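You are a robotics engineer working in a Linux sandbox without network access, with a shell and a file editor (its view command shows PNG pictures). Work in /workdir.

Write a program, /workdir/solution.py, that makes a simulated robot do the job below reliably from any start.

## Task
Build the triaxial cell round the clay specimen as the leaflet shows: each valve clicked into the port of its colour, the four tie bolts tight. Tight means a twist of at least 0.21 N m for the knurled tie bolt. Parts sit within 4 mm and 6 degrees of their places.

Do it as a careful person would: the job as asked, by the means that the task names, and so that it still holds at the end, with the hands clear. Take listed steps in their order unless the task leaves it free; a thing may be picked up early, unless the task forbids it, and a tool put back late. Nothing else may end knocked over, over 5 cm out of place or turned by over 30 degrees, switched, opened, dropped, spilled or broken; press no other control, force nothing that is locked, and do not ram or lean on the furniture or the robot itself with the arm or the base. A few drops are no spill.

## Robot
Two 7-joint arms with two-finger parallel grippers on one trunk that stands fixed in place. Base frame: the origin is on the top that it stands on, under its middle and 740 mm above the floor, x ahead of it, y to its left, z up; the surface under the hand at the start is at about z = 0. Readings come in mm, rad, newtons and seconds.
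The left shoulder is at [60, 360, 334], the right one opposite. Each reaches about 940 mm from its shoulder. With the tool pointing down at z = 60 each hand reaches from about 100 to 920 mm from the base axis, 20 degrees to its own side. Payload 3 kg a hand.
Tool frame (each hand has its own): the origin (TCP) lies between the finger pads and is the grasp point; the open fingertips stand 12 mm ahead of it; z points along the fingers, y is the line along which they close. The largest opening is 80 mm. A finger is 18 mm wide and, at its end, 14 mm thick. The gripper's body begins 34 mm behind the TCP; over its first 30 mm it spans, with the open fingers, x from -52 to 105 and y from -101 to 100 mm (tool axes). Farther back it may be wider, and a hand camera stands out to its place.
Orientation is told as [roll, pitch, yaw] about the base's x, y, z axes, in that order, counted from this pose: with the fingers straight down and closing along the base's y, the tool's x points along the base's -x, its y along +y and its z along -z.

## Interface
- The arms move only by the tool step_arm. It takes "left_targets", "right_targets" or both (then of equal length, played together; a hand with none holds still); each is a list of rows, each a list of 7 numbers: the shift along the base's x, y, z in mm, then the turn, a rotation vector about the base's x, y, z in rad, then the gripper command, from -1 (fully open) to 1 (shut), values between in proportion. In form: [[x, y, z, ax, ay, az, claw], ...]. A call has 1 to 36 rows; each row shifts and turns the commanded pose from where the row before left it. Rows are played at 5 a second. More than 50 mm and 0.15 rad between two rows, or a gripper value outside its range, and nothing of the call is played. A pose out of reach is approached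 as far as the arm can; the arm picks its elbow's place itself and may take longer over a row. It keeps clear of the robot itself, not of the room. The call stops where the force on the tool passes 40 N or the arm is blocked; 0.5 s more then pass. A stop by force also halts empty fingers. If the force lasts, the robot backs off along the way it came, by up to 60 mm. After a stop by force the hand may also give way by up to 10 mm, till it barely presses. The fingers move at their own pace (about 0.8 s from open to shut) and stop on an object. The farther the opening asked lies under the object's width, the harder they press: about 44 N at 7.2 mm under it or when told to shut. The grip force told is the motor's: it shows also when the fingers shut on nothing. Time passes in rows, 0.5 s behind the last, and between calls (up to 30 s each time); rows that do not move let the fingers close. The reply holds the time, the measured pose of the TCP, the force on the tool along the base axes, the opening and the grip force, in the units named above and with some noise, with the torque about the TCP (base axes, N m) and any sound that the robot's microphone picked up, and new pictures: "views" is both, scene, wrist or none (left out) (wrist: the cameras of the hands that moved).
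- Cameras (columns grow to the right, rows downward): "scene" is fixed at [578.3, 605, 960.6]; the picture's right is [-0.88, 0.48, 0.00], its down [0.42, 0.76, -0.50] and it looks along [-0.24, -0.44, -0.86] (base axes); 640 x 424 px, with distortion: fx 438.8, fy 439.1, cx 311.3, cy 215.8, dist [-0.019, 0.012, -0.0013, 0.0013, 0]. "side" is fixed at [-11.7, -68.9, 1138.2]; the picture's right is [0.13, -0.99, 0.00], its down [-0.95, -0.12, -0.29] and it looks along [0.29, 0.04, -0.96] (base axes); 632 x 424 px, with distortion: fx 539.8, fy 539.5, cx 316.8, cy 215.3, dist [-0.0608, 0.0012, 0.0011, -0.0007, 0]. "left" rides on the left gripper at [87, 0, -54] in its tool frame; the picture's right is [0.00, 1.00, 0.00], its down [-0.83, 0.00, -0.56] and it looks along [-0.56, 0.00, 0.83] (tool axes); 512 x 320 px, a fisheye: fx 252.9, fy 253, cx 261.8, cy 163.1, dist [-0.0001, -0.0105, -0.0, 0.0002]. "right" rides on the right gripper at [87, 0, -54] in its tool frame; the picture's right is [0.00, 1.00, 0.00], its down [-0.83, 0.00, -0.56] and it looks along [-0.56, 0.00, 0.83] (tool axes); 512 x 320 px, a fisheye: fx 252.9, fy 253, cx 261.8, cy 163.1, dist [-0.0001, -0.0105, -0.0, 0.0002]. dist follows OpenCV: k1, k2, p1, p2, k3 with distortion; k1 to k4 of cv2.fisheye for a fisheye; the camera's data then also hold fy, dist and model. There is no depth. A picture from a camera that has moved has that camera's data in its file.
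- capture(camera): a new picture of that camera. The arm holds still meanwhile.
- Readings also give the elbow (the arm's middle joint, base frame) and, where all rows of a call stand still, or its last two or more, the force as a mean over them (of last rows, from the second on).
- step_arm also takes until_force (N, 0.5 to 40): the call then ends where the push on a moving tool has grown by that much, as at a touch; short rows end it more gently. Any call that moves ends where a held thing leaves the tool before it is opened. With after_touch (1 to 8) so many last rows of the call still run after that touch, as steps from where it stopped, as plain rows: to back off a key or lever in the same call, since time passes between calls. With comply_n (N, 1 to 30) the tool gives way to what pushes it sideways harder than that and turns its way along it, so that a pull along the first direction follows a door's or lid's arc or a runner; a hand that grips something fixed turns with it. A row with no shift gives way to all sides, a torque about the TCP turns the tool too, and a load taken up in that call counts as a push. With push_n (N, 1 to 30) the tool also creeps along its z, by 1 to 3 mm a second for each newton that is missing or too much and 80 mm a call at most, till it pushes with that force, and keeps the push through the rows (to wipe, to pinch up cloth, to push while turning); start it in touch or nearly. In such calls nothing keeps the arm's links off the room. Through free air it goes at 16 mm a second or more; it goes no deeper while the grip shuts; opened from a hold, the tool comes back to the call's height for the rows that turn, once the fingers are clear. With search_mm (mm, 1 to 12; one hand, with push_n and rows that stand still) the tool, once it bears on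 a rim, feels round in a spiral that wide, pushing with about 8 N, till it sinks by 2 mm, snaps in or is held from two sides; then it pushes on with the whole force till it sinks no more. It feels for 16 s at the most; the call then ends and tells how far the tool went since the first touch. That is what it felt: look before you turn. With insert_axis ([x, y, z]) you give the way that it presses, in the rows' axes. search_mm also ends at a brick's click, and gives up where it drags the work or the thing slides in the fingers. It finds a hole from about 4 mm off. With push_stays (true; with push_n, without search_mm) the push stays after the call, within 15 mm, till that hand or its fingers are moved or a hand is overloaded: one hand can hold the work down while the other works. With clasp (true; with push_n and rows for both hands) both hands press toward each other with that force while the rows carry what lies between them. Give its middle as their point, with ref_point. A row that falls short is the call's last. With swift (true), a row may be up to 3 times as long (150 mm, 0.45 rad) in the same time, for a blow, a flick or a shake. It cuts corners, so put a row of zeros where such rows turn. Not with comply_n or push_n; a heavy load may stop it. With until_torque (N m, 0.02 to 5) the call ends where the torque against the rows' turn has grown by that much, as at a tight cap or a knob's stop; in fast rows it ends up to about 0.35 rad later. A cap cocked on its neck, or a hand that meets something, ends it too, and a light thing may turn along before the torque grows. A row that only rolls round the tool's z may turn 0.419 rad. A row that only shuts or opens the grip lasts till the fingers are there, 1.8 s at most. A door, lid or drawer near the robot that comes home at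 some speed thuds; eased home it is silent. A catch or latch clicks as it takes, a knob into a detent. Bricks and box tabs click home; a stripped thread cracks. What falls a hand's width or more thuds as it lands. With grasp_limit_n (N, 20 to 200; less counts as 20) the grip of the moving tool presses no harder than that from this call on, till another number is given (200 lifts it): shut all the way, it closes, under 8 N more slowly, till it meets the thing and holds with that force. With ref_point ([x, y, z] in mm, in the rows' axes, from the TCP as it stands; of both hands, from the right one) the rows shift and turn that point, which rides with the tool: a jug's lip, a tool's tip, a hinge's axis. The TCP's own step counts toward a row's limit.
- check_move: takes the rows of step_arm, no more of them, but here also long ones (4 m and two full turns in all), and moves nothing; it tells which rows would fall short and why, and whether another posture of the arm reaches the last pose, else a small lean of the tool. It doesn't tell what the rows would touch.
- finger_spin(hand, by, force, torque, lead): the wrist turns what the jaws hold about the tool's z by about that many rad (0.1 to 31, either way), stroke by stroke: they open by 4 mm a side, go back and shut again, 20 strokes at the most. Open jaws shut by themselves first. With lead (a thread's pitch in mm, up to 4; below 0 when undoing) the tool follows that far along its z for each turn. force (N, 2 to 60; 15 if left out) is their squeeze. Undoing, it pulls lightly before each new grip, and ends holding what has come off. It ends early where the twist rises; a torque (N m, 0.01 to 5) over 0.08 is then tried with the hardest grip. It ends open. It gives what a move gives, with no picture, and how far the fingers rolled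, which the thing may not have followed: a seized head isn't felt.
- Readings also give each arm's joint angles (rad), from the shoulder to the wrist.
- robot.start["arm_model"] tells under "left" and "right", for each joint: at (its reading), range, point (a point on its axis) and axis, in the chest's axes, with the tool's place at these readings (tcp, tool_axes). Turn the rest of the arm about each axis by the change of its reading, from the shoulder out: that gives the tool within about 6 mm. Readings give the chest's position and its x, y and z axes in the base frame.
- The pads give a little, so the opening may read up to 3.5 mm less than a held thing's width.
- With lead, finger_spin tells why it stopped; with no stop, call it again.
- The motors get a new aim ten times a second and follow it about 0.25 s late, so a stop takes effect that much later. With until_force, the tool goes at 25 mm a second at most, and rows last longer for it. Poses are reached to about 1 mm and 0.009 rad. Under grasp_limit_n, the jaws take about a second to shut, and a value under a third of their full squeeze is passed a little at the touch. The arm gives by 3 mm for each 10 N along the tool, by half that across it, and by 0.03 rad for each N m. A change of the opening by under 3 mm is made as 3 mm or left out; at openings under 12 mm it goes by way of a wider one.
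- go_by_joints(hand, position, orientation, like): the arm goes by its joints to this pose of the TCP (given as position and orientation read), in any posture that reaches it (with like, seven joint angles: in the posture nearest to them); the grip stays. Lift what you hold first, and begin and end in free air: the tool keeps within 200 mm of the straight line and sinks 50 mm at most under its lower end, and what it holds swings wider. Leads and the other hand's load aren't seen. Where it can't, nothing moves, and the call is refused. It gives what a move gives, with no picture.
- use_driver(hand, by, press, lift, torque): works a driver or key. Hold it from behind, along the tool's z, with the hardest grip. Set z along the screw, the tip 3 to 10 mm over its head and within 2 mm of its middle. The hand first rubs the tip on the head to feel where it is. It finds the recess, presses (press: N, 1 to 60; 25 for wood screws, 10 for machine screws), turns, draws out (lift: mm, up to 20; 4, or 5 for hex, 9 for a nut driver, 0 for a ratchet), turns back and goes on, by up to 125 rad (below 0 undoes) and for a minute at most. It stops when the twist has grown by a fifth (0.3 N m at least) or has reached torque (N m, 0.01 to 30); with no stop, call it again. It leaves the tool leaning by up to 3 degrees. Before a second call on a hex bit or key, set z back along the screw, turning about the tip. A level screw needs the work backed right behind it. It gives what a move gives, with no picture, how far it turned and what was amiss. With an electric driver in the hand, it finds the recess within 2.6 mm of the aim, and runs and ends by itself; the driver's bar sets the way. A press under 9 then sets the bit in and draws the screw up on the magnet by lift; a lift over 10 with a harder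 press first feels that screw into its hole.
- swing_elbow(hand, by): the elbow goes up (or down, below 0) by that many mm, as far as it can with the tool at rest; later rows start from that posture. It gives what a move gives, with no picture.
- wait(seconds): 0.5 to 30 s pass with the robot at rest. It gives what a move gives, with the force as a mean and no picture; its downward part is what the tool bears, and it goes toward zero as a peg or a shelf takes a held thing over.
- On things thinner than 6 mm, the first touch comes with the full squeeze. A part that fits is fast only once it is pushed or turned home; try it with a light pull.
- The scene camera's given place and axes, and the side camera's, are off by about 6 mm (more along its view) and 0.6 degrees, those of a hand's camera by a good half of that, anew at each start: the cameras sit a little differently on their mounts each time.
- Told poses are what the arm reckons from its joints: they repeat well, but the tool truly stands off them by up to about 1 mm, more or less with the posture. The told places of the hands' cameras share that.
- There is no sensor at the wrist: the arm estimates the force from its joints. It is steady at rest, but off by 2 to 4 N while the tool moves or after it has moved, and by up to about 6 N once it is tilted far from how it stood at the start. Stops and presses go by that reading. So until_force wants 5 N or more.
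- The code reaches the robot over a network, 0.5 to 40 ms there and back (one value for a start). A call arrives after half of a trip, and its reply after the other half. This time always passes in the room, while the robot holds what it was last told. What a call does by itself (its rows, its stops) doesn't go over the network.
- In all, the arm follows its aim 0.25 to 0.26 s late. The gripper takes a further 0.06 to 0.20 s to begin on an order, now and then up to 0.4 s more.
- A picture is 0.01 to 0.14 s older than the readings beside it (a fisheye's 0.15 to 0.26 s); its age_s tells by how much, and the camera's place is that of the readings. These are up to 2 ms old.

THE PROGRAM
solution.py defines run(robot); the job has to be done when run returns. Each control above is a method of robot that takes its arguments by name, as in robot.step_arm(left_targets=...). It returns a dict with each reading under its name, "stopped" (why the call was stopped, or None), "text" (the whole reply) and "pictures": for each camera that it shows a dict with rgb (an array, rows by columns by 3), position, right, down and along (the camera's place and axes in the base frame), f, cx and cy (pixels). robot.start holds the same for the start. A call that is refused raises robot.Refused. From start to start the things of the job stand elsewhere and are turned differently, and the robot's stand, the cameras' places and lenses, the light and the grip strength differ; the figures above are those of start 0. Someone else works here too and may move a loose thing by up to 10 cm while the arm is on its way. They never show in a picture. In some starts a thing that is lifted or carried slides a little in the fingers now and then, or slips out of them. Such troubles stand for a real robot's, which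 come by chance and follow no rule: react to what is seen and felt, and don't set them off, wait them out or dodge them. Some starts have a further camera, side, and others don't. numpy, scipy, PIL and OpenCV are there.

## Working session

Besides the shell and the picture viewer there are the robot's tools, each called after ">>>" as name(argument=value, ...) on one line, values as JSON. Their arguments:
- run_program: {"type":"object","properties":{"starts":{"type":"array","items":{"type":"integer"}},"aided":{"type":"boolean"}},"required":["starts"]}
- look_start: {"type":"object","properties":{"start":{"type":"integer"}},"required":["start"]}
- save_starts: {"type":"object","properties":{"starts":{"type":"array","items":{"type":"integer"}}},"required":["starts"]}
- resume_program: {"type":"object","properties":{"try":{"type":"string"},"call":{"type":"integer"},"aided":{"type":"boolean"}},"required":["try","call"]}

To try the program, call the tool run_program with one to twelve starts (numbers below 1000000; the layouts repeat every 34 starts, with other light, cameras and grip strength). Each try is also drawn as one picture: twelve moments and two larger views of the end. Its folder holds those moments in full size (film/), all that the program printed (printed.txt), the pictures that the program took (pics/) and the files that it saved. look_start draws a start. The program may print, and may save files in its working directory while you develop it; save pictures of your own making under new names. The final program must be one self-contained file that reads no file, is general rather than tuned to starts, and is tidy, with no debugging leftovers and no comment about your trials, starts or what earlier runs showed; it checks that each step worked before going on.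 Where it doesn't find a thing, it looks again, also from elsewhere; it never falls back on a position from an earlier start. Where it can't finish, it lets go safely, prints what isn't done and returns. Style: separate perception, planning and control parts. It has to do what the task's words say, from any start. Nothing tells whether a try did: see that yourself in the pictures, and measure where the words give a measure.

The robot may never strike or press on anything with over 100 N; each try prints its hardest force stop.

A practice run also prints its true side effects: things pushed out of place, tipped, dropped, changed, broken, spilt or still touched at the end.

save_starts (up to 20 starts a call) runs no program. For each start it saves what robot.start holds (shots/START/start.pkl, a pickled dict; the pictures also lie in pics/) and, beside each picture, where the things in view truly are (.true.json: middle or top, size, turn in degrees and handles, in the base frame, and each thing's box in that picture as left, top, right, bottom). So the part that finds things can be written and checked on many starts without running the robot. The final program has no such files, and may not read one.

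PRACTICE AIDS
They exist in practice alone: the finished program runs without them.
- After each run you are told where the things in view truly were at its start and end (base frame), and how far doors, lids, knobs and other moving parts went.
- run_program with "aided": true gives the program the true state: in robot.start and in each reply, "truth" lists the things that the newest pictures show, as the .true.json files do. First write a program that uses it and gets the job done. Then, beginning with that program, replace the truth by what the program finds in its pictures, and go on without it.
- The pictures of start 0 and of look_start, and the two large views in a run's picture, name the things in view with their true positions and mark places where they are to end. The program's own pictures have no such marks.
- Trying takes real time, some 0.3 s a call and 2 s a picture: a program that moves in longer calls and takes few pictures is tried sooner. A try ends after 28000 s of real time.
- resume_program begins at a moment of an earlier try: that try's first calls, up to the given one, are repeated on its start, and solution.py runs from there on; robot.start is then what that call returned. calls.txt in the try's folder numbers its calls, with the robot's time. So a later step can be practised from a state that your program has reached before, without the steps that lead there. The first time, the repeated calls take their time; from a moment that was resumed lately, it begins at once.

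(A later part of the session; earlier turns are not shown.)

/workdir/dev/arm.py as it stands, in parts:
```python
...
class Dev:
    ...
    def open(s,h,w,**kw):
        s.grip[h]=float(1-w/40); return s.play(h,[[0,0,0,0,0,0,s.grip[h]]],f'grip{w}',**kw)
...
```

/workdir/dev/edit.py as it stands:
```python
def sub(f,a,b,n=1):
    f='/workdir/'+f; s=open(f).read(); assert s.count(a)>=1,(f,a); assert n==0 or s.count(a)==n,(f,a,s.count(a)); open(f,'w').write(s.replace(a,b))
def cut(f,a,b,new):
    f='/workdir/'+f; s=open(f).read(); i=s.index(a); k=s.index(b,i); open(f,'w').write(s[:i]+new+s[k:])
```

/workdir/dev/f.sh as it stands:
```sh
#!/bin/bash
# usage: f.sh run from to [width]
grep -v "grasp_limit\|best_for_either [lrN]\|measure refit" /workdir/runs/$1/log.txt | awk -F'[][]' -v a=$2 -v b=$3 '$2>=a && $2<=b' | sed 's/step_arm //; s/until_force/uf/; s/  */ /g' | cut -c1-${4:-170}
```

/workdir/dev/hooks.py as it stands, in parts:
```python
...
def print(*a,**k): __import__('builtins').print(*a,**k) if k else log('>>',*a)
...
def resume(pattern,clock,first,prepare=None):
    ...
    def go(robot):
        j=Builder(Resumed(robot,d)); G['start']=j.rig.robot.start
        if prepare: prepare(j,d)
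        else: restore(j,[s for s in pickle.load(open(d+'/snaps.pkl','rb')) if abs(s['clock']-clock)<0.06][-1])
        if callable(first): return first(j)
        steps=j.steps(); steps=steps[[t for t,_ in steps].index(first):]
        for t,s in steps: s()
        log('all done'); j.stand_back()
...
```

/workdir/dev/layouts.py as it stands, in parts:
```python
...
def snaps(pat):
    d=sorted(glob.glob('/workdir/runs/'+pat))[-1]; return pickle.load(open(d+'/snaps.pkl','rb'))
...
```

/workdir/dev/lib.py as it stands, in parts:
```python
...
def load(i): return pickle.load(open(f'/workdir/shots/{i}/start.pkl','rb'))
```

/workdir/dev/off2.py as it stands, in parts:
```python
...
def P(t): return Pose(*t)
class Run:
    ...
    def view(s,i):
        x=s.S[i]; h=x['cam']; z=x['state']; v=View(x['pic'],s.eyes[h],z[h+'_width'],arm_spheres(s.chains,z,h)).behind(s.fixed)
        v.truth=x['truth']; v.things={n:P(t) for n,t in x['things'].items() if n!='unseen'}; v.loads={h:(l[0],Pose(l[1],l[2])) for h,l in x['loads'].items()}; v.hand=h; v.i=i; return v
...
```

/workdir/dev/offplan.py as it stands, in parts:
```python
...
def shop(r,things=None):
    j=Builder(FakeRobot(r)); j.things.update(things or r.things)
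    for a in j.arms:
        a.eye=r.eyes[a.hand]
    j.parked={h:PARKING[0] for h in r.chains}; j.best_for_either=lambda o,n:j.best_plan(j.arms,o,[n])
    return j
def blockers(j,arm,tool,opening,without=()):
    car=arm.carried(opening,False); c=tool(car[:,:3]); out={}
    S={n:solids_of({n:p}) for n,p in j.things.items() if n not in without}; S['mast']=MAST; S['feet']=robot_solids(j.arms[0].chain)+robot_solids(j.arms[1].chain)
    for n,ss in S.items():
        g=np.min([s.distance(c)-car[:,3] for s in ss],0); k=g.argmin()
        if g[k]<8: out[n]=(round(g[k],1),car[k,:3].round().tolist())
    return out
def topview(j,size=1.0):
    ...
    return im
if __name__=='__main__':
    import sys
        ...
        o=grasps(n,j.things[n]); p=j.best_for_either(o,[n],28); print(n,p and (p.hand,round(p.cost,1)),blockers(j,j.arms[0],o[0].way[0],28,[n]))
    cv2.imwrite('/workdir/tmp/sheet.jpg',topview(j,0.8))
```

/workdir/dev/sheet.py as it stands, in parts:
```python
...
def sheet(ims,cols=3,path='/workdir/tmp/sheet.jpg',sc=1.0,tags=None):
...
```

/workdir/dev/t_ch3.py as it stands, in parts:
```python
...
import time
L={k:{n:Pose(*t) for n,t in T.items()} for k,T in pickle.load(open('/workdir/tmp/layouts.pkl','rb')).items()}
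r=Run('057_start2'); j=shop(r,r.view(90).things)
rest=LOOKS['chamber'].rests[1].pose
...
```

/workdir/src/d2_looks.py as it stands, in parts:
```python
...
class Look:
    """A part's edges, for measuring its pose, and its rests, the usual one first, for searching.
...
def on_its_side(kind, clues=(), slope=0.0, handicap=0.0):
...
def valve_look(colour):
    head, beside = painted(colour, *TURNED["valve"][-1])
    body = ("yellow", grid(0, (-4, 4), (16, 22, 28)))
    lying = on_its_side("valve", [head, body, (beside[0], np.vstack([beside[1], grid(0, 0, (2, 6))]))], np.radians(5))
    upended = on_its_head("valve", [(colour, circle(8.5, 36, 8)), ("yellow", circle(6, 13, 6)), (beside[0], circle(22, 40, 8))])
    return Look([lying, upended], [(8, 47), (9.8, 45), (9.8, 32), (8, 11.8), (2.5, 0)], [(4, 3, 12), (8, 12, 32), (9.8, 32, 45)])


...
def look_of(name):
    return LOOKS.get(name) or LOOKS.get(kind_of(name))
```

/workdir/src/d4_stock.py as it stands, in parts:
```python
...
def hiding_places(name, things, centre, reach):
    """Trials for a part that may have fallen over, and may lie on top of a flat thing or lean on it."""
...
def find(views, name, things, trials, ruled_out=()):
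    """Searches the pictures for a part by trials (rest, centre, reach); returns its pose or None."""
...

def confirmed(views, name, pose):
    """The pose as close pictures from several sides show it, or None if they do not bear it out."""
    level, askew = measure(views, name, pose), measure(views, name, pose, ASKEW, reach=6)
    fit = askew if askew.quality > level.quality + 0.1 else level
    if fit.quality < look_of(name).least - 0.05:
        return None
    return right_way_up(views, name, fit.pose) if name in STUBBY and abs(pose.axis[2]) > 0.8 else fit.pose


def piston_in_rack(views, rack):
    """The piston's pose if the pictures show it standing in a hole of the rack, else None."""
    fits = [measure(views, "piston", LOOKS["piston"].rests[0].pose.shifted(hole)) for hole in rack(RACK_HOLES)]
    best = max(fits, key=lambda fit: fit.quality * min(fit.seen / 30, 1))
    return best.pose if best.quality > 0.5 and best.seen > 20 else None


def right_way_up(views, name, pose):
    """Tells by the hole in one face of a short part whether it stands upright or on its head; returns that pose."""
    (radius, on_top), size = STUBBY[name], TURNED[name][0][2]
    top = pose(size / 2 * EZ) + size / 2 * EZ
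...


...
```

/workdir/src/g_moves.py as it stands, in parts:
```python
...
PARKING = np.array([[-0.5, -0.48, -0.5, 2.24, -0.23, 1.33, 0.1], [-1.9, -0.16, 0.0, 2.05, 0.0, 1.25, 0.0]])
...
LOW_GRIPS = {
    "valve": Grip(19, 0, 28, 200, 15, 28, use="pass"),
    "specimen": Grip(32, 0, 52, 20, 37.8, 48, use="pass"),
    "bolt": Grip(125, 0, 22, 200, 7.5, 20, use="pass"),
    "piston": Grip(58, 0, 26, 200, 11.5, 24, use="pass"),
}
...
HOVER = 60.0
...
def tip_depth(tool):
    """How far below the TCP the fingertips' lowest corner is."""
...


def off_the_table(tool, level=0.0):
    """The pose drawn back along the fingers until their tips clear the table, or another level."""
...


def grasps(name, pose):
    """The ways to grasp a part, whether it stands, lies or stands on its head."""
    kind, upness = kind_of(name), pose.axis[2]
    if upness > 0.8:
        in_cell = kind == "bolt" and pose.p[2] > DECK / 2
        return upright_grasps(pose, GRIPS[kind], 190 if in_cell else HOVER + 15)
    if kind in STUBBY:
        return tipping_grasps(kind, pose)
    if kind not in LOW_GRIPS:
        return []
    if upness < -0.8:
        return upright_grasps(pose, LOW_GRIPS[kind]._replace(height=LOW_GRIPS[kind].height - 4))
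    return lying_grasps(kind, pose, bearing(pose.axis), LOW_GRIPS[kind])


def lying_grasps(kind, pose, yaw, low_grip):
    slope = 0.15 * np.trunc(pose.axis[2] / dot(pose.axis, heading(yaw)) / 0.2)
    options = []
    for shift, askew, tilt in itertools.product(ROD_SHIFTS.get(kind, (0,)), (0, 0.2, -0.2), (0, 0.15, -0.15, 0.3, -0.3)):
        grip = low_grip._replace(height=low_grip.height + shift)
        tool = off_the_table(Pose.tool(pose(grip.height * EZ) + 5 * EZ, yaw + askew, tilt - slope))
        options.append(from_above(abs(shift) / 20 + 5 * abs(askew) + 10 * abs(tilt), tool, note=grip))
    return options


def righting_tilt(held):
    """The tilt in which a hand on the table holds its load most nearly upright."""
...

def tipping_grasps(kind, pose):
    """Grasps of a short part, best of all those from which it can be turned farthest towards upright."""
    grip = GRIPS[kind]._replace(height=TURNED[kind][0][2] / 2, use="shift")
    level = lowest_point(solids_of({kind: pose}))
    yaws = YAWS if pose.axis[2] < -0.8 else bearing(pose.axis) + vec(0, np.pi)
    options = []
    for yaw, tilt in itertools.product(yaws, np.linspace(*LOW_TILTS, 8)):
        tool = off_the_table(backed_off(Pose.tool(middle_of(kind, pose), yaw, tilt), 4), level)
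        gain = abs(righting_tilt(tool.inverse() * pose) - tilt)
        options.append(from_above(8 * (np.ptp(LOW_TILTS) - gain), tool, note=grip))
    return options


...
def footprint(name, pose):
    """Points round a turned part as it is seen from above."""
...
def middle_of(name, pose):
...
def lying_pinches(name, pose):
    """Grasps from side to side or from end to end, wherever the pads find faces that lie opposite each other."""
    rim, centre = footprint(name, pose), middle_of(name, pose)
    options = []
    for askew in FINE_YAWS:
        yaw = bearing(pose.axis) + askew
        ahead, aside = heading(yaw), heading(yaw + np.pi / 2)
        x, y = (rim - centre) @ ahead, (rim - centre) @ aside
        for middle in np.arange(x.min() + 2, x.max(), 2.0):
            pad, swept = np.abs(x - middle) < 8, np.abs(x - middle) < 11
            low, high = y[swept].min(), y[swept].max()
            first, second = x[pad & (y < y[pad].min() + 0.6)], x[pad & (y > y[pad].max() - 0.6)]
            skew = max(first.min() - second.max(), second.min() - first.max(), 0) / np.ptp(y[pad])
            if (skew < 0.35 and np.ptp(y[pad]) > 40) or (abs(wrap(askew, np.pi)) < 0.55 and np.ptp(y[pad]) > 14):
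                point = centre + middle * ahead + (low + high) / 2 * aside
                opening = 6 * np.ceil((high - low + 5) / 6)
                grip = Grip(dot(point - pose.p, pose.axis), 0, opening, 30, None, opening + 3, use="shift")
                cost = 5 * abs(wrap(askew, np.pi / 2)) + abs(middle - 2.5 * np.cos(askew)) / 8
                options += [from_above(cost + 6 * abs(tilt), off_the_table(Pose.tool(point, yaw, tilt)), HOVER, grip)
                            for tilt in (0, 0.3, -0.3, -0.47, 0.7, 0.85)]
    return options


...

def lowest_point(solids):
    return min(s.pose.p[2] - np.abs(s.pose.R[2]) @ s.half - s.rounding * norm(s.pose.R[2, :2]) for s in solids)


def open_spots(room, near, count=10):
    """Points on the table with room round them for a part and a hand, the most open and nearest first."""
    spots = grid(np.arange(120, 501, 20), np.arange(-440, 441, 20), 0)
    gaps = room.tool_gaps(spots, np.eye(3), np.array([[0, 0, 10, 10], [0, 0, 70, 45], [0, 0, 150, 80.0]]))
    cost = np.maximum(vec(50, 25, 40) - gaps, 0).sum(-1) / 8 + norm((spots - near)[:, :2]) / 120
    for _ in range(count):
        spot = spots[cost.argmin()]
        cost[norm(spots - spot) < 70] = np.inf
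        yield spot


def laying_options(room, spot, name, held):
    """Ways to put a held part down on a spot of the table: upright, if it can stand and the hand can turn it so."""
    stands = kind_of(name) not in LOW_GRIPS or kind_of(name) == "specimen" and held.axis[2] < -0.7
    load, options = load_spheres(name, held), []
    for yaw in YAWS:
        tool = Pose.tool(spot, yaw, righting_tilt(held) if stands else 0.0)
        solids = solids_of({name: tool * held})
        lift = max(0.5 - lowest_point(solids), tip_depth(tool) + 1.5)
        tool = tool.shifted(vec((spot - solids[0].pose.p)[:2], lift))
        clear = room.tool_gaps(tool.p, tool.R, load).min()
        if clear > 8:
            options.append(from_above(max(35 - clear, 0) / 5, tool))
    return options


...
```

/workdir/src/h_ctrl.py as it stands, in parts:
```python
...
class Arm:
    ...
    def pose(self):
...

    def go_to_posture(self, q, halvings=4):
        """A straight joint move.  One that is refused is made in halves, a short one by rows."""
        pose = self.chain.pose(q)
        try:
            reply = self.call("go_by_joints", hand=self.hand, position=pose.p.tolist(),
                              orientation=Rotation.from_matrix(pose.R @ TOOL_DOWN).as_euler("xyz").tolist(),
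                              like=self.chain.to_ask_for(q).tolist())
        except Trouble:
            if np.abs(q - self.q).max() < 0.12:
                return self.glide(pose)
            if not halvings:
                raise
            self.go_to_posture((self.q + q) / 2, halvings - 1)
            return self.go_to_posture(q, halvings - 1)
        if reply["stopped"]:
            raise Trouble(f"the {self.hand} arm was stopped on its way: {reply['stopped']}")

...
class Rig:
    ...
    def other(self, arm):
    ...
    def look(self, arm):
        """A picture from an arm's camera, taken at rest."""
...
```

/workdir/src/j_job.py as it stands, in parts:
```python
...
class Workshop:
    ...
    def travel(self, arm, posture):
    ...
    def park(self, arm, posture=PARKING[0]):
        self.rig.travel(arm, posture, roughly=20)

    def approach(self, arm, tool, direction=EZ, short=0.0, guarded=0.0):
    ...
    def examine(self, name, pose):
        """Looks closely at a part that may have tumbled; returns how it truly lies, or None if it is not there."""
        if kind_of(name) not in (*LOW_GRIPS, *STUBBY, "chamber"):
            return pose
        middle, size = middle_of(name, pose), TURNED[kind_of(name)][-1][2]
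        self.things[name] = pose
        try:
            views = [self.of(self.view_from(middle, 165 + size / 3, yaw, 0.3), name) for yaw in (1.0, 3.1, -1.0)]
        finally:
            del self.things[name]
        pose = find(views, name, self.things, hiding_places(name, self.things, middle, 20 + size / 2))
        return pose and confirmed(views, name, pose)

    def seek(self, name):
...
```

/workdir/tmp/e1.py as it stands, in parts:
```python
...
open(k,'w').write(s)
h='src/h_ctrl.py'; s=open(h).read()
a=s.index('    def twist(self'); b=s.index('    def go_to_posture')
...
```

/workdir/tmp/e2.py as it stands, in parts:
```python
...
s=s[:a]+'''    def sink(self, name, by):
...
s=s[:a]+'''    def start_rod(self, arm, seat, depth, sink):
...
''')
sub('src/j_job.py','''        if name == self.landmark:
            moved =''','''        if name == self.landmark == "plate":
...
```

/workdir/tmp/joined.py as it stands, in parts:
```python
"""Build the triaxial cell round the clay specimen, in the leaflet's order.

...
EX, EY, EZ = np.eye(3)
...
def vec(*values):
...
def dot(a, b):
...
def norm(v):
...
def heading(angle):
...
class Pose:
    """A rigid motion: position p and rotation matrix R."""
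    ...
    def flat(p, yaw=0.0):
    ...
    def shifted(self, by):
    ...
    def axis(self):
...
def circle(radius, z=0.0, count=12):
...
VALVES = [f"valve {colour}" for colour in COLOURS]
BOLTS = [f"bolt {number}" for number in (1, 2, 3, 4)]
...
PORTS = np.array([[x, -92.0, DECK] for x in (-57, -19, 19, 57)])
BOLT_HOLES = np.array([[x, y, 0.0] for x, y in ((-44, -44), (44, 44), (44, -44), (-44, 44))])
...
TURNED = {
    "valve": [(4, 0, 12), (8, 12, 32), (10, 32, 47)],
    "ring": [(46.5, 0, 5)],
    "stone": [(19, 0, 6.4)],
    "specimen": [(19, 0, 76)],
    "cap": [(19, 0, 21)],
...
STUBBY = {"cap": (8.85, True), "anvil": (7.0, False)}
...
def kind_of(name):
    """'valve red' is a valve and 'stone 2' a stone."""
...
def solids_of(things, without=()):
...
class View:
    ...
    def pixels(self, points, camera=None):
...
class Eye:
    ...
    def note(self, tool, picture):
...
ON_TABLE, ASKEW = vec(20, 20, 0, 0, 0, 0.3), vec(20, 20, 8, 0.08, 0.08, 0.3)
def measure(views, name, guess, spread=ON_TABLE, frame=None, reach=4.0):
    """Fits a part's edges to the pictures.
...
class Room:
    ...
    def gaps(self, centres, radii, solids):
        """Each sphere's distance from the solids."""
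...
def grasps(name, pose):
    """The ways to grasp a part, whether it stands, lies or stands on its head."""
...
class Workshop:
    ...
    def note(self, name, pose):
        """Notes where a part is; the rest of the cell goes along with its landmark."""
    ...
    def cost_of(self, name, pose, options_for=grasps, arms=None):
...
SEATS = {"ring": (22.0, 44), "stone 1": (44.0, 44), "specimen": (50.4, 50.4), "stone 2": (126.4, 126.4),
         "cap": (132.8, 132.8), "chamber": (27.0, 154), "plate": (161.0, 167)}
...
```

```bash
cd /workdir; f(){ dev/f.sh $@ | grep -v "refused\|{'uf" | sed 's/tilt/t/; s/measure confirmed/conf/'; }; f 059_start31 1316 1532 120 | grep -v around | head -24; echo; f 059_start33 595 835 120 | grep -v around | head -20; echo; f 059_start28 1234 1440 130 | grep -v around| head -24
```

```text
[1316.2] DROP chamber [([526.0, 521.0, 70.0], 0, 112.0)]
[1316.2] >> Trouble: the chamber has left the hand.
[1316.2] == recover
[1319.2] == seek chamber
[1336.4] find chamber [526.3 520.25 0. ] err [ 0.3 -0.7 0. ] t 0.0/0
[1359.8] find chamber None None
[1359.8] find chamber None None
[1403.0] find chamber None None
[1460.0] find chamber None None
[1460.0] >> Trouble: the chamber is not to be found.
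[1460.0] == recover
[1472.1] == seek chamber
[1492.0] find chamber [526.28 520.15 0. ] err [ 0.3 -0.9 0. ] t 0.0/0
[1515.5] find chamber [525.98 520.09 0. ] err [-0. -0.9 0. ] t 0.0/0
[1515.5] conf chamber #150 q0.69 n1566 moved [ 0. -0. 0.] err [-0. -0.9 -0. ] t 0.0/0
[1515.5] conf chamber #150 q0.69 n1566 moved [-0.2 0. 0.1] err [-0.1 -0.9 0.1] t 0.1/0
[1521.8] reach_for chamber grasps left cost 0.4 own 0.0 park -0.5 able ['left', 'right']
[1531.3] held chamber #154 q0.75 n672 moved [ 0.69 1.47 0.36 -0.27 -0.19 0.02] err [-0.3 -0.6 0.8] t 0.5/1 before err
[1531.3] RESULT ok chamber attempts 1 time 224
[1531.3] == recover

[ 595.9] DROP chamber [([347.0, 397.0, 50.0], 93, -20.0)]
[ 595.9] >> Trouble: the chamber has left the hand.
[ 595.9] == recover
[ 599.0] == seek chamber
[ 616.0] find chamber [384.46 453.14 46. ] err [-0.3 -2.8 -4. ] t 90.0/93
[ 644.8] find chamber None None
[ 644.8] find chamber [309.2 334.43 46. ] err [-0.5 -3.4 -4. ] t 90.0/93
[ 686.2] find chamber None None
[ 686.2] find chamber None None
[ 742.6] find chamber None None
[ 832.1] find chamber None None
[ 832.1] find chamber None None
[ 832.1] >> Trouble: the chamber is not to be found.
[ 832.1] == recover

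[1234.2] held valve red #113 q0.79 n79 moved [-0.48 0.04 -0.01 -0.03 -0.71 -0. ] err [ 0.4 -2.7 -1.1] t 59.6/59 before err [ 0.
[1234.2] RESULT ok valve red attempts 3 time 223
[1234.2] == recover
[1236.3] == set_aside
[1236.3] laying_plan right cost 2.1 at [ 159.46 -120.36 45.69]
[1250.3] lower short 0.8 end off [-0.4 -0.6 0.8] end [ 159.7 -120.6 1.4]
[1252.6] == seek valve red
[1294.2] find valve red [ 160.58 -230.15 47. ] err [ 0.6 -111.1 -0.5] t 180.0/0
[1331.7] find valve red None None
[1331.7] find valve red None None
[1339.8] {} L p=[163.1, -244.5, 179.8] F=[-1.9, -1.1, -2.2] Tz=-0.18 w=80.0 g=0.0 left hand out of reach, approached as far as the
[1340.6] {} L p=[163.2, -244.5, 179.7] F=[-1.7, -1.1, -2.2] Tz=-0.18 w=80.0 g=0.0 left hand out of reach, approached as far as the
[1382.9] find valve red None None
[1435.4] find valve red None None
[1435.4] >> Trouble: the valve red is not to be found.
[1435.4] == recover
```

```bash
cd /workdir/dev; cat > t_nr.py <<'EOF'
from offplan import *
def case(pat,clock):
    r=Run(pat); S=[s for s in pickle.load(open(r.d+'/snaps.pkl','rb')) if s['clock']>=clock-0.1][0]
    T={n:Pose(*t[1:]) for n,t in S['things'].items()}; return r,shop(r,T)
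CASES=[('059_start33',1955.5,'specimen'),('059_start28',739.4,'specimen'),('059_start33',313.7,'bolt 2'),('059_start33',487.5,'piston'),('059_start32',831.5,'piston'),('059_start28',484.4,'piston'),('059_start31',1228.2,'piston')]
if __name__=='__main__':
    ims=[]
    for pat,clock,n in CASES:
        r,j=case(pat,clock); p=j.things[n]; o=grasps(n,p)
        print(pat,n,p.p.round(),p.axis.round(2),'direct',j.cost_of(n,p),'pinch',j.cost_of(n,p,pinches,j.arms),'shove',j.cost_of(n,p,j.shoves,j.arms),{a:(float(b[0]),b[1]) for a,b in blockers(j,j.arms[0],o[0].way[0],o[0].note.opening,[n]).items()})
        im=topview(j,1.0); c=(np.array([700-p.p[1],700-p.p[0]])).astype(int); im=cv2.copyMakeBorder(im,200,200,200,200,0)[c[1]+20:c[1]+380,c[0]+20:c[0]+380].copy(); cv2.putText(im,pat[4:]+n,(5,15),0,0.5,(0,0,255)); ims.append(im)
    ims.append(ims[0]*0); cv2.imwrite('/workdir/tmp/sheet.jpg',np.vstack([np.hstack(ims[:4]),np.hstack(ims[4:])]))
EOF
python3 t_nr.py 2>&1 | cut -c1-260
```

```text
059_start33 specimen [476. 271.  19.] [-0.98  0.18  0.  ] direct inf pinch inf shove inf {'base': (-4.8, [5.0, 36.0, 3.0])}
059_start28 specimen [329. 190.  19.] [ 0.64 -0.77  0.02] direct inf pinch inf shove inf {'base': (-8.2, [5.0, -36.0, 8.0]), 'chamber': (-41.6, [0.0, 98.0, -85.0])}
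059_start33 bolt 2 [ 177. -281.   47.] [ 0.58  0.8  -0.18] direct inf pinch inf shove inf {'bolt rack': (-6.6, [0.0, -24.0, -18.0]), 'bolt 1': (-6.9, [0.0, -0.0, -160.0]), 'bolt 3': (-12.8, [0.0, -82.0, -58.0]), 'piston': (-9.1, [92.0, 4.0, -60.0])}
059_start33 piston [ 229. -159.    6.] [-0.94 -0.35  0.  ] direct inf pinch inf shove inf {'bolt rack': (-3.5, [-12.0, 94.0, -42.0]), 'bolt 2': (-0.5, [-12.0, 81.0, -42.0])}
059_start32 piston [ 352. -187.   56.] [0.99 0.13 0.  ] direct inf pinch inf shove inf {'bolt rack': (-1.2, [-5.0, -18.0, 8.0]), 'bolt 3': (-42.6, [0.0, -0.0, -122.0])}
059_start28 piston [387.  -5.   6.] [-0.06 -1.    0.  ] direct inf pinch inf shove inf {'plate': (-12.2, [-5.0, 18.0, 3.0])}
059_start31 piston [220. -72.  28.] [-0. -1.  0.] direct inf pinch inf shove inf {'valve stand': (-1.2, [-5.0, 18.0, 8.0])}
```

View /workdir/tmp/sheet.jpg

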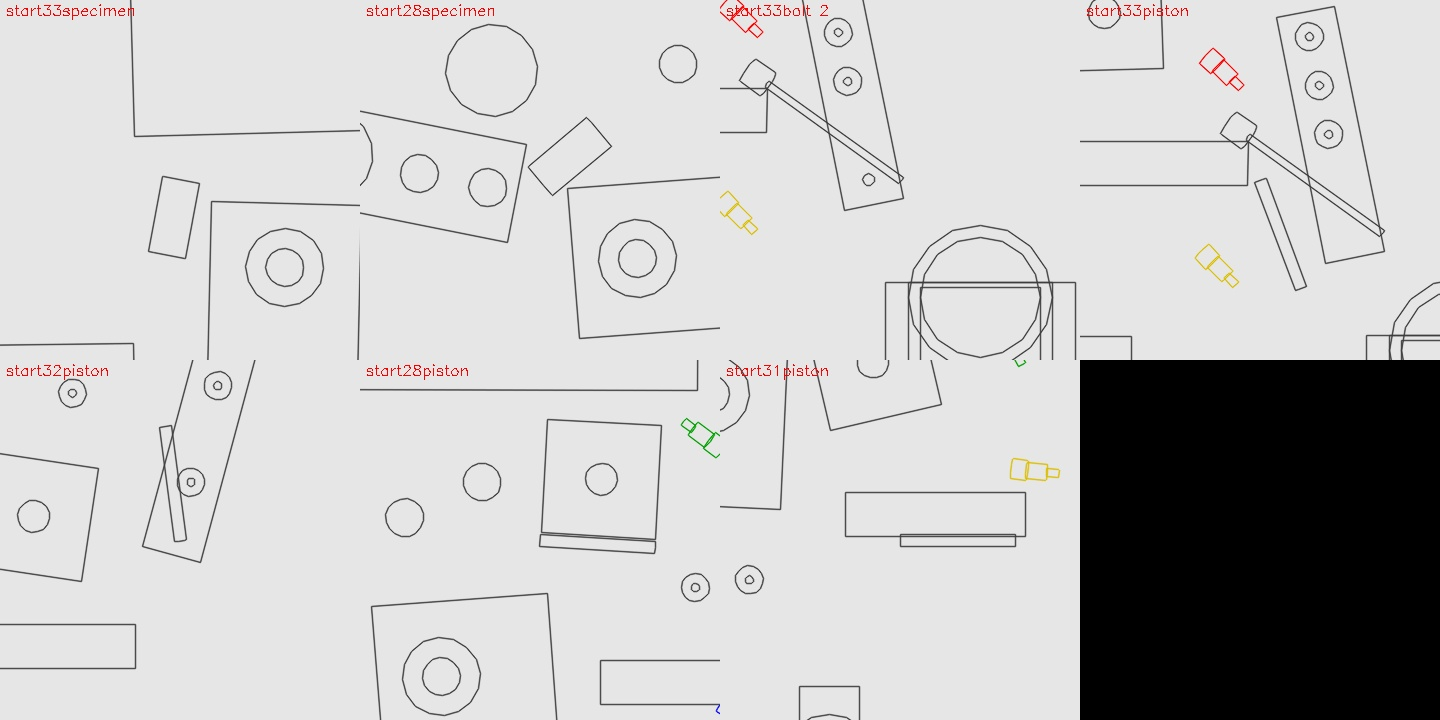

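```bash
cd /workdir; cat > tmp/e.py <<'EOF'
import sys; sys.path.insert(0,'/workdir/dev')
from edit import *
sub('src/g_moves.py','''    slope = 0.15 * np.trunc(pose.axis[2] / dot(pose.axis, heading(yaw)) / 0.2)
    options = []
''','''    slope = 0.15 * np.trunc(pose.axis[2] / dot(pose.axis, heading(yaw)) / 0.2)
    level, options = level_of(kind, pose), []
''')
sub('src/g_moves.py','''yaw + askew, tilt - slope))''','''yaw + askew, tilt - slope), level)''')
sub('src/g_moves.py','''    level = lowest_point(solids_of({kind: pose}))
    yaws =''','''    level = level_of(kind, pose)
    yaws =''')
sub('src/g_moves.py','''off_the_table(Pose.tool(point, yaw, tilt)), HOVER, grip)''','''off_the_table(Pose.tool(point, yaw, tilt), level), HOVER, grip)''')
sub('src/g_moves.py','''    rim, centre = footprint(name, pose), middle_of(name, pose)
''','''    rim, centre, level = footprint(name, pose), middle_of(name, pose), level_of(name, pose)
''')
cut('src/g_moves.py','def lowest_point(','def open_spots(','')
sub('src/g_moves.py','''def grasps(name, pose):''','''def level_of(name, pose):
    """The height of a part's lowest point."""
    solids = solids_of({name: pose})
    return min(s.pose.p[2] - np.abs(s.pose.R[2]) @ s.half - s.rounding * norm(s.pose.R[2, :2]) for s in solids)


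def grasps(name, pose):''')
sub('src/g_moves.py','''        tool = Pose.tool(spot, yaw, righting_tilt(held) if stands else 0.0)
        solids = solids_of({name: tool * held})
        lift = max(0.5 - lowest_point(solids), tip_depth(tool) + 1.5)
        tool = tool.shifted(vec((spot - solids[0].pose.p)[:2], lift))
''','''        tool = Pose.tool(spot, yaw, righting_tilt(held) if stands else 0.6 * (held.axis[2] < -0.9))
        lift = max(0.5 - level_of(name, tool * held), tip_depth(tool) + 1.5)
        tool = tool.shifted(vec((spot - solids_of({name: tool * held})[0].pose.p)[:2], lift))
''')
sub('src/h_ctrl.py','def go_to_posture(self, q, halvings=4):','def go_to_posture(self, q, halvings=5):')
sub('src/j_job.py','''        self.rig.travel(arm, posture, roughly=20)
''','''        """Takes an arm out of the way; if the other one hinders that, it goes first."""
        try:
            self.rig.travel(arm, posture, roughly=20)
        except Trouble:
            self.rig.travel(self.rig.other(arm), PARKING[0], roughly=20)
            self.rig.travel(arm, posture, roughly=20)
''')
sub('src/d2_looks.py','''    return Look([lying, upended], [(8, 47), (9.8, 45), (9.8, 32), (8, 11.8), (2.5, 0)], [(4, 3, 12), (8, 12, 32), (9.8, 32, 45)])''',
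'''    leanings = [on_its_side("valve", lying.clues[:-1], slope, 0.05) for slope in (-0.35, -0.7, 0.55)]
    return Look([lying, upended], [(8, 47), (9.8, 45), (9.8, 32), (8, 11.8), (2.5, 0)],
                [(4, 3, 12), (8, 12, 32), (9.8, 32, 45)], leanings=leanings)''')
cut('src/d4_stock.py','def confirmed(','def piston_in_rack(','''def confirmed(views, name, guesses):
    """The pose near one of the guesses that close pictures from several sides bear out best, or None."""
    best, most = None, look_of(name).least - 0.05
    for guess, (spread, handicap) in itertools.product(guesses, ((ON_TABLE, 0.0), (ASKEW, 0.05))):
        fit = measure(views, name, guess, spread, reach=6)
        if fit.quality - handicap > most:
            best, most = fit.pose, fit.quality - handicap
    return right_way_up(views, name, best) if best and name in STUBBY and abs(best.axis[2]) > 0.8 else best


''')
sub('src/j_job.py','''        pose = find(views, name, self.things, hiding_places(name, self.things, middle, 20 + size / 2))
        return pose and confirmed(views, name, pose)
''','''        found = find(views, name, self.things, hiding_places(name, self.things, middle, 20 + size / 2))
        return confirmed(views, name, [found, pose] if found else [pose])
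''')
sub('src/j_job.py','''        if kind_of(name) not in (*LOW_GRIPS, *STUBBY, "chamber"):''','''        if kind_of(name) not in (*LOW_GRIPS, *STUBBY) and pose.axis[2] > 0.8:''')
EOF
python3 tmp/e.py; ./build.sh; cd dev; cat > t_mc.py <<'EOF'
from offplan import *
import sys,time
L={k:{n:Pose(*t) for n,t in T.items()} for k,T in pickle.load(open('/workdir/tmp/layouts.pkl','rb')).items()}
r=Run('057_start2'); j=shop(r,r.view(90).things)
ORDER=VALVES+list(SEATS)+BOLTS+['piston','anvil']
def scene(T,name):
    base=T['base']; S=dict(T)
    for n in ORDER[:ORDER.index(name)]:
        S[n]=Pose.flat(vec(base(PORTS[VALVES.index(n)])[:2],12)) if n in VALVES else Pose.flat(vec(base(BOLT_HOLES[BOLTS.index(n)])[:2],12)) if n in BOLTS else Pose.flat(vec(base.p[:2],SEATS.get(n,(148,))[0]),base.yaw)
    del S[name]; return S
def sample(kind,rng):
    while True:
        k=list(L)[rng.integers(len(L))]; T=L[k]; name=rng.choice([n for n in ORDER if kind_of(n)==kind]); S=scene(T,name); j.things.clear(); j.things.update(S)
        yaw=rng.uniform(0,6.28); home=middle_of(name,T[name])*[1,1,0]; look=look_of(name); rest=next(x for x in look.rests if abs(x.pose.axis[2])<0.5)
        out={'valve':0,'specimen':50,'bolt':rng.uniform(110,150),'piston':rng.uniform(70,130),'anvil':0,'cap':0}[kind]
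        if kind in STUBBY: rest=look.rests[rng.choice([0,0,1,2])]
        c=home+out*heading(yaw)+rng.normal(0,35 if out==0 else 10)*heading(yaw)+rng.normal(0,35)*heading(yaw+1.57)
        room=j.rig.room(j.arms[0])
        for rs in [rest]+(list(look.leanings[:4]) if kind=='bolt' else []):
            p=Pose.flat(c,yaw)*rs.pose
            pts=np.vstack([np.c_[p(np.linspace(a,b,12)[:,None]*EZ),np.full(12,rr)][(2 if b-a<3*rr else 1):-(2 if b-a<3*rr else 1)] for rr,a,b in TURNED[kind]])
            if room.gaps(pts[:,:3],pts[:,3],room.solids+room.own).min()>0: j.things[name]=p; return k,name,p
if __name__=='__main__':
  for kind in sys.argv[2:]:
    rng=np.random.default_rng(5); res=[]; t=time.time()
    for i in range(int(sys.argv[1])):
        k,n,p=sample(kind,rng); j.able=j.arms
        how='d'
        if not j.cost_of(n,p)<50:
            how='p' if j.cost_of(n,p,pinches,j.arms)<50 else 's' if j.cost_of(n,p,j.shoves,j.arms)<50 else '-'
            if hasattr(j,'drags') and how in 's-' and j.cost_of(n,p,j.drags,j.arms)<50: how={'s':'b','-':'g'}[how]
        res.append(how)
    print(kind,''.join(res),{h:res.count(h) for h in set(res)},round(time.time()-t),flush=True)
EOF
(python3 t_mc.py 80 valve specimen anvil > ../tmp/a.txt &  python3 t_mc.py 80 bolt piston cap > ../tmp/b.txt; wait; cat ../tmp/a.txt ../tmp/b.txt)
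```

```text
2789 solution.py
valve ppppppdpddpdsdpdpddddddpspdpddddpdddppddddpdppddppdppppddpdddpdppddpsdpdpddpdsdd {'s': 4, 'd': 43, 'p': 33} 210
specimen d--ddd--d-d-ddddddddd-dddddddd--d-ddddddd-dd-dddd-ddd-dp-d-d----dd--dddd-d---dd- {'d': 52, '-': 27, 'p': 1} 20
anvil ddddddddssdddsdddddddddddddddddddddddddddddddddddddddddddddddsddddddddddddsddsdd {'s': 6, 'd': 74} 59
bolt ddddddddddddddddddddd-ddd-ddd-ddddd-ddddddddddd-p-ddddddddddddddd-ddd-dddddddddd {'-': 8, 'd': 71, 'p': 1} 32
piston d-dddddd-dddddddd-dd-ddd-d-dd-dd-dddddddddd---d--d-dd-ddddddd-d-d-d-d-dddddd-dd- {'-': 22, 'd': 58} 34
cap ddpddddddddddddddddddddpddddddddddddddddsddddddddddddddddddddddddddddddddddddsdd {'s': 2, 'd': 76, 'p': 2} 63
```

```bash
cd /workdir/dev; cat > t_mc2.py <<'EOF'
from t_mc import *
ims=[]
for kind,want in (('specimen',8),('piston',8),('bolt',8)):
    rng=np.random.default_rng(5); got=0
    for i in range(80):
        k,n,p=sample(kind,rng); j.able=j.arms
        if j.cost_of(n,p)<50 or j.cost_of(n,p,pinches,j.arms)<50: continue
        o=grasps(n,p); m=middle_of(n,p)
        print(kind,i,k,m.round(),p.axis.round(1),{a:float(b[0]) for a,b in blockers(j,j.arms[0],o[0].way[0],o[0].note.opening,[n]).items()})
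        im=topview(j,1.0); c=(np.array([700-m[1],700-m[0]])).astype(int); im=cv2.copyMakeBorder(im,200,200,200,200,0)[c[1]+50:c[1]+350,c[0]+50:c[0]+350].copy(); cv2.circle(im,(150,150),3,(0,0,255),-1); cv2.putText(im,f'{kind} {i}',(5,15),0,0.5,(0,0,255)); ims.append(cv2.resize(im,(220,220),interpolation=cv2.INTER_AREA))
        got+=1
        if got==want: break
cv2.imwrite('/workdir/tmp/sheet.jpg',np.vstack([np.hstack(ims[i:i+6]) for i in range(0,24,6)]))
EOF
python3 t_mc2.py | cut -c1-170
```

```text
specimen 1 4 [ -6. 116.  19.] [-0.9  0.4  0. ] {'mast': -19.7}
specimen 2 12 [298. 128.  19.] [-1.  0.  0.] {'base': -10.2, 'valve red': -16.5, 'valve blue': -1.9, 'valve green': 7.5}
specimen 6 6 [140. 236.  19.] [-0.3 -0.9  0. ] {'feet': -3.6}
specimen 7 10 [138. 242.  19.] [0.9 0.5 0. ] {'feet': -30.4}
specimen 9 25 [  5. 105.  19.] [-1.   0.2  0. ] {'mast': -28.0}
specimen 11 4 [-17.  99.  19.] [-0.9 -0.3  0. ] {'mast': -28.0}
specimen 21 25 [82. 32. 19.] [ 0.7 -0.7  0. ] {'mast': -28.0}
specimen 30 4 [58. 67. 19.] [ 0.3 -0.9  0. ] {'valve yellow': -2.0, 'mast': -17.3}
piston 1 10 [ 156. -292.    6.] [-0.8  0.5  0. ] {'bolt rack': 5.5, 'feet': -34.2}
piston 8 4 [  26. -229.    6.] [-0.9 -0.3  0. ] {'bolt rack': 5.5, 'feet': -38.5}
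piston 17 0 [ 331. -402.    6.] [ 0.9 -0.5  0. ] {'bolt rack': -3.5}
piston 20 1 [435. -82.   6.] [1.  0.2 0. ] {'bolt rack': -5.7}
piston 24 7 [ 322. -193.    6.] [1.  0.1 0. ] {'bolt rack': -3.5}
piston 26 0 [ 349. -233.    6.] [0.9 0.4 0. ] {'bolt rack': -3.5}
piston 29 5 [ 170. -475.    6.] [-0.8 -0.6  0. ] {'feet': -16.5}
piston 32 12 [ 437. -451.    6.] [0.9 0.4 0. ] {'bolt rack': -3.5}
bolt 21 10 [ 158. -267.   38.] [-0.6  0.7 -0.3] {'feet': -20.1}
bolt 25 5 [ 266. -400.   52.] [-0.7 -0.5 -0.4] {'bolt rack': 4.2, 'bolt 4': 2.6}
bolt 29 7 [ 208. -378.   10.] [-0.4 -0.9  0.1] {'feet': -30.5}
bolt 35 6 [ 340. -272.   52.] [-0.9 -0.2 -0.4] {'bolt rack': -12.2, 'piston': -10.1}
bolt 47 4 [ 185. -301.   65.] [-0.4 -0.7 -0.6] {'feet': -50.4}
bolt 49 5 [ 301. -207.   10.] [0.  1.  0.1] {'valve stand': -4.8}
bolt 65 4 [  39. -249.   10.] [-1.   0.1  0.1] {'feet': -50.3}
bolt 69 0 [ 291. -159.   10.] [0.  1.  0.1] {'valve stand': -3.4}
```

View /workdir/tmp/sheet.jpg

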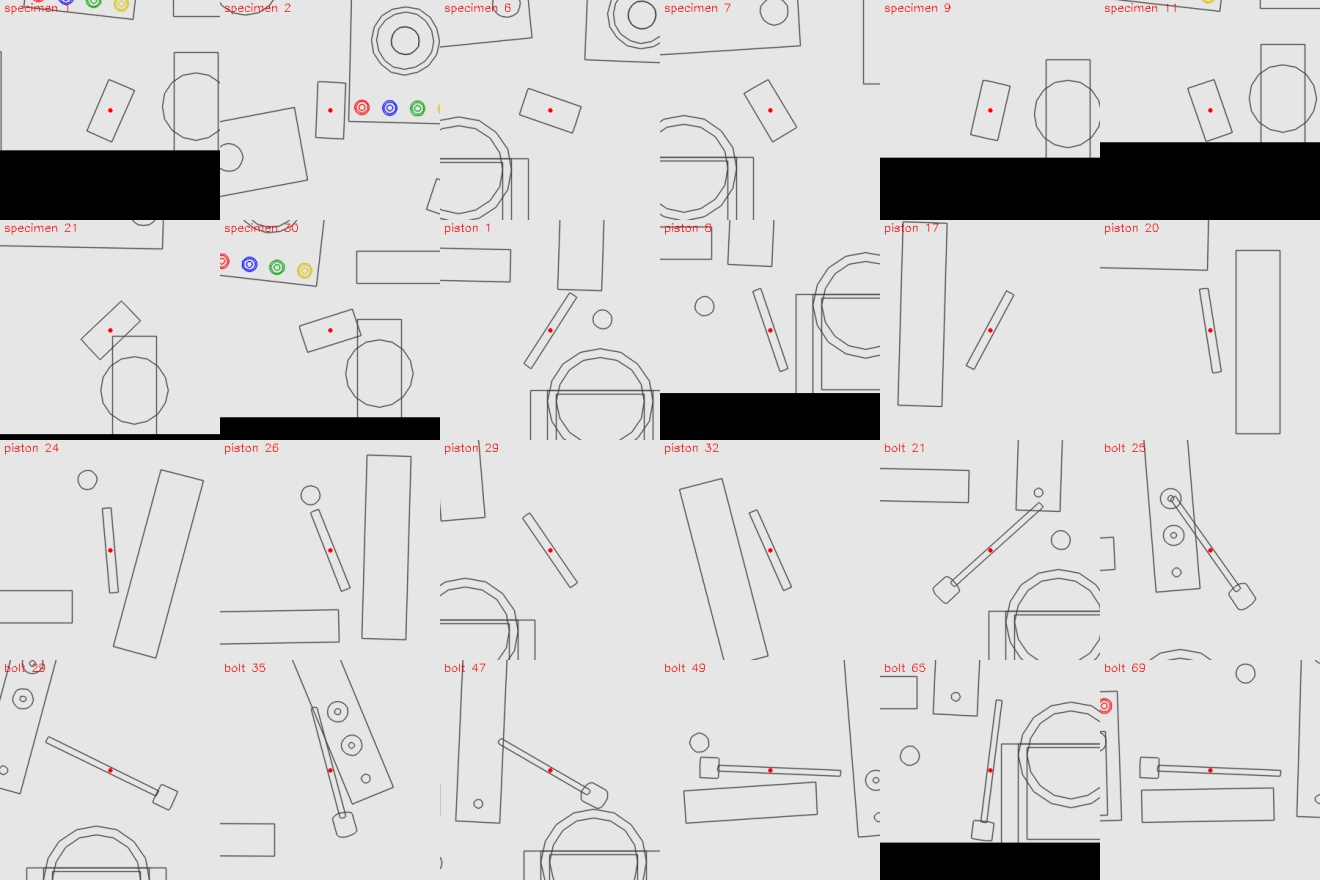

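```bash
cd /workdir; f(){ dev/f.sh $@ | grep -v "refused" | sed 's/tilt/t/; s/measure confirmed/conf/; s/able.*//'; }; f 059_start32 1359 2200 150 | grep "reach_for\|uf\|conf\|Trouble" | awk '!(/conf/ && c++%2)' | head -30; echo; f 059_start28 2605 3000 150 | grep "reach_for\|uf\|conf\|Trouble\|==" | awk '!(/conf/ && c++%2)' | head -32
```

```text
[1359.1] >> Trouble: the valve red has left the hand.
[1424.6] conf valve red #122 q0.58 n219 moved [-0.1 -0. 0. ] err [0.8 0.8 0.2] t 85.0/84
[1446.6] reach_for valve red shoves right cost 8.6 own 6.8 park -0.5 
[1450.3] {'uf': 9} R p=[115.4, -42.5, 15.5] F=[0.4, 0.8, 1.8] Tz=0.06 w=79.9 g=0.0 
[1454.7] {'uf': 12} R p=[116.2, 32.2, 16.4] F=[-0.3, -2.5, 2.0] Tz=-0.26 w=79.9 g=0.0 
[1515.0] conf valve red #129 q0.58 n220 moved [-0.1 -0. 0. ] err [0.6 1. 0.2] t 85.0/84
[1535.2] reach_for valve red shoves right cost 8.6 own 6.8 park -0.5 
[1539.6] {'uf': 9} R p=[116.3, -42.6, 15.4] F=[-2.0, -3.2, 1.0] Tz=-0.01 w=79.9 g=0.0 
[1544.7] {'uf': 12} R p=[115.8, 32.2, 15.9] F=[-0.7, -1.4, 1.3] Tz=-0.23 w=79.9 g=0.1 
[1608.6] conf valve red #136 q0.72 n201 moved [0. 0. 0.] err [0.6 1.6 0.2] t 85.0/84
[1631.8] reach_for valve red shoves right cost 11.5 own 8.7 park -0.5 
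[1634.7] {'uf': 9} R p=[112.6, -38.7, 15.5] F=[-1.1, -1.6, 1.8] Tz=-0.04 w=79.9 g=0.0 
[1639.6] {'uf': 12} R p=[112.1, 36.2, 16.3] F=[-1.7, -3.2, 0.2] Tz=-0.26 w=79.9 g=0.1 
[1715.5] conf valve red #143 q0.72 n197 moved [-0. 0. 0.] err [0.7 1.6 0.2] t 85.0/84
[1738.8] reach_for valve red shoves right cost 11.5 own 8.7 park -0.5 
[1741.7] {'uf': 9} R p=[112.2, -38.3, 16.7] F=[-1.5, -1.6, 2.9] Tz=0.01 w=79.9 g=0.1 
[1745.4] {'uf': 12} R p=[112.7, 37.5, 16.6] F=[-0.2, -2.4, 0.7] Tz=-0.26 w=79.9 g=0.1 
[1811.9] conf valve red #150 q0.72 n212 moved [-0.1 0.1 0. ] err [0.6 1.6 0.2] t 85.0/84
[1838.2] reach_for valve red shoves right cost 11.6 own 8.7 park -0.5 
[1841.8] {'uf': 9} R p=[113.3, -39.1, 16.8] F=[-1.1, -1.4, 1.9] Tz=-0.12 w=79.9 g=0.1 
[1847.7] {'uf': 12} R p=[113.2, 36.2, 16.0] F=[-0.5, -3.0, 2.2] Tz=-0.09 w=79.9 g=0.1 
[1908.1] conf valve red #157 q0.73 n204 moved [ 0. -0. 0.] err [0.5 1.6 0.2] t 85.0/84
[1935.1] reach_for valve red shoves right cost 11.6 own 8.7 park -0.5 
[1938.7] {'uf': 9} R p=[114.5, -38.5, 16.2] F=[-0.9, -2.0, 3.1] Tz=-0.11 w=79.9 g=0.1 
[1942.2] {'uf': 12} R p=[114.5, 36.3, 15.9] F=[0.7, -1.8, 1.2] Tz=-0.18 w=79.9 g=0.1 
[2004.3] conf valve red #164 q0.74 n200 moved [ 0. -0. 0.] err [0.6 1.7 0.2] t 85.0/84
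[2031.1] reach_for valve red shoves right cost 11.5 own 8.7 park -0.5 
[2035.5] {'uf': 9} R p=[112.7, -38.1, 15.7] F=[-0.8, -1.6, 1.2] Tz=-0.04 w=79.9 g=0.0 
[2039.0] {'uf': 12} R p=[112.5, 36.4, 15.5] F=[0.3, -2.3, 2.1] Tz=-0.26 w=79.9 g=0.1 
[2101.6] conf valve red #171 q0.70 n215 moved [0. 0. 0.] err [0.6 1.6 0.2] t 85.0/84

[2605.3] >> Trouble: the anvil has left the hand.
[2605.3] == recover
[2608.5] == seek anvil
[2678.5] conf anvil #313 q0.72 n245 moved [ 0. -0. 0.] 
[2697.0] reach_for anvil grasps right cost 8.0 own 7.1 park -0.5 
[2699.9] {'uf': 9} R p=[550.0, -190.6, 16.4] F=[2.3, -1.3, 4.0] Tz=0.11 w=39.6 g=0.0 
[2702.5] == set_aside
[2715.9] {'uf': 6.0} R p=[322.4, -441.5, 18.2] F=[1.9, 0.6, 1.1] Tz=0.15 w=25.2 g=28.0 
[2718.2] == seek anvil
[2758.2] conf anvil #320 q0.69 n269 moved [-0. 0. 0.] 
[2775.6] reach_for anvil grasps right cost 8.6 own 7.1 park -0.5 
[2778.5] {'uf': 9} R p=[324.1, -437.2, 16.9] F=[2.0, -0.1, 2.4] Tz=0.02 w=39.0 g=0.1 
[2781.1] == set_aside
[2787.7] {'uf': 6.0} R p=[321.8, -440.9, 20.4] F=[1.1, 1.9, 1.8] Tz=0.17 w=25.2 g=29.5 
[2789.9] == seek anvil
[2830.2] conf anvil #327 q0.68 n268 moved [-0. -0. 0.] 
[2848.2] reach_for anvil grasps right cost 8.7 own 7.1 park -0.5 
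[2851.1] {'uf': 9} R p=[323.2, -436.7, 17.1] F=[0.7, 0.4, 4.3] Tz=0.02 w=39.4 g=0.0 
[2855.2] == set_aside
[2861.6] {'uf': 6.0} R p=[322.5, -442.4, 19.7] F=[1.3, -0.8, 2.3] Tz=-0.02 w=25.2 g=29.6 
[2863.8] == seek anvil
[2924.3] conf anvil #334 q0.77 n219 moved [ 0. -0. 0.] 
[2929.8] reach_for anvil grasps right cost 0.2 own 0.0 park -0.5 
[2932.7] {'uf': 9} R p=[296.1, -420.3, 16.2] F=[1.3, 1.4, 3.1] Tz=0.03 w=41.2 g=0.0 
[2936.1] == set_aside
[2952.5] {'uf': 6.0} R p=[380.2, -443.3, 22.8] F=[2.5, -1.0, 3.3] Tz=0.06 w=25.6 g=28.7 
[2954.7] == seek anvil
[2994.7] conf anvil #341 q0.72 n268 moved [-0. -0. 0.] 
```

```bash
cd /workdir/dev; cat > t_an.py <<'EOF'
from offplan import *
r=Run('059_start28')
idx=[i for i,s in enumerate(r.S) if s['tag']=='reach_for' and 2600<s['state']['clock']<3400]
for i in idx:
    s=r.S[i]; p=P(s['things']['anvil']); t=r.tool(s); print(i,round(s['state']['clock']),middle_of('anvil',p).round(),p.axis.round(2),'tool axis',t.axis.round(2),'x',t.R[:,0].round(2))
from sheet import sheet
ims=[]
for i in idx[:8]:
    v=r.view(i-1); c=v.pixels(middle_of('anvil',P(r.S[i]['things']['anvil']))).astype(int); ims.append(cv2.copyMakeBorder(v.rgb,40,40,40,40,0)[c[1]:c[1]+80,c[0]:c[0]+80,::-1])
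sheet(ims,8,sc=2)
EOF
python3 t_an.py
```

```text
316 2697 [ 550. -188.   13.] [0.39 0.92 0.  ] tool axis [ 0.17  0.39 -0.9 ] x [0.36 0.83 0.43]
323 2776 [ 323. -436.   13.] [-0.72  0.7   0.  ] tool axis [-0.31  0.3  -0.9 ] x [-0.65  0.63  0.43]
330 2848 [ 321. -434.   13.] [-0.7   0.71  0.  ] tool axis [-0.3   0.31 -0.9 ] x [-0.64  0.64  0.43]
337 2930 [ 293. -414.   11.] [ 0.  0. -1.] tool axis [-0.36  0.62 -0.7 ] x [-0.35  0.6   0.72]
344 3003 [ 378. -451.   15.] [-0.25  0.97  0.  ] tool axis [-0.02  0.08 -1.  ] x [-0.25  0.96  0.08]
351 3099 [ 316. -435.   16.] [ 0.7  -0.71 -0.09] tool axis [-0.51  0.51 -0.69] x [-0.49  0.49  0.72]
358 3186 [ 323. -443.   11.] [ 0.  0. -1.] tool axis [-0.51  0.5  -0.7 ] x [-0.5   0.49  0.71]
365 3259 [ 407. -447.   15.] [-0.27  0.96  0.03] tool axis [-0.02  0.08 -1.  ] x [-0.26  0.96  0.08]
372 3340 [ 337. -457.   11.] [0. 0. 1.] tool axis [ 0. -0. -1.] x [ 0.26 -0.97  0.  ]
```

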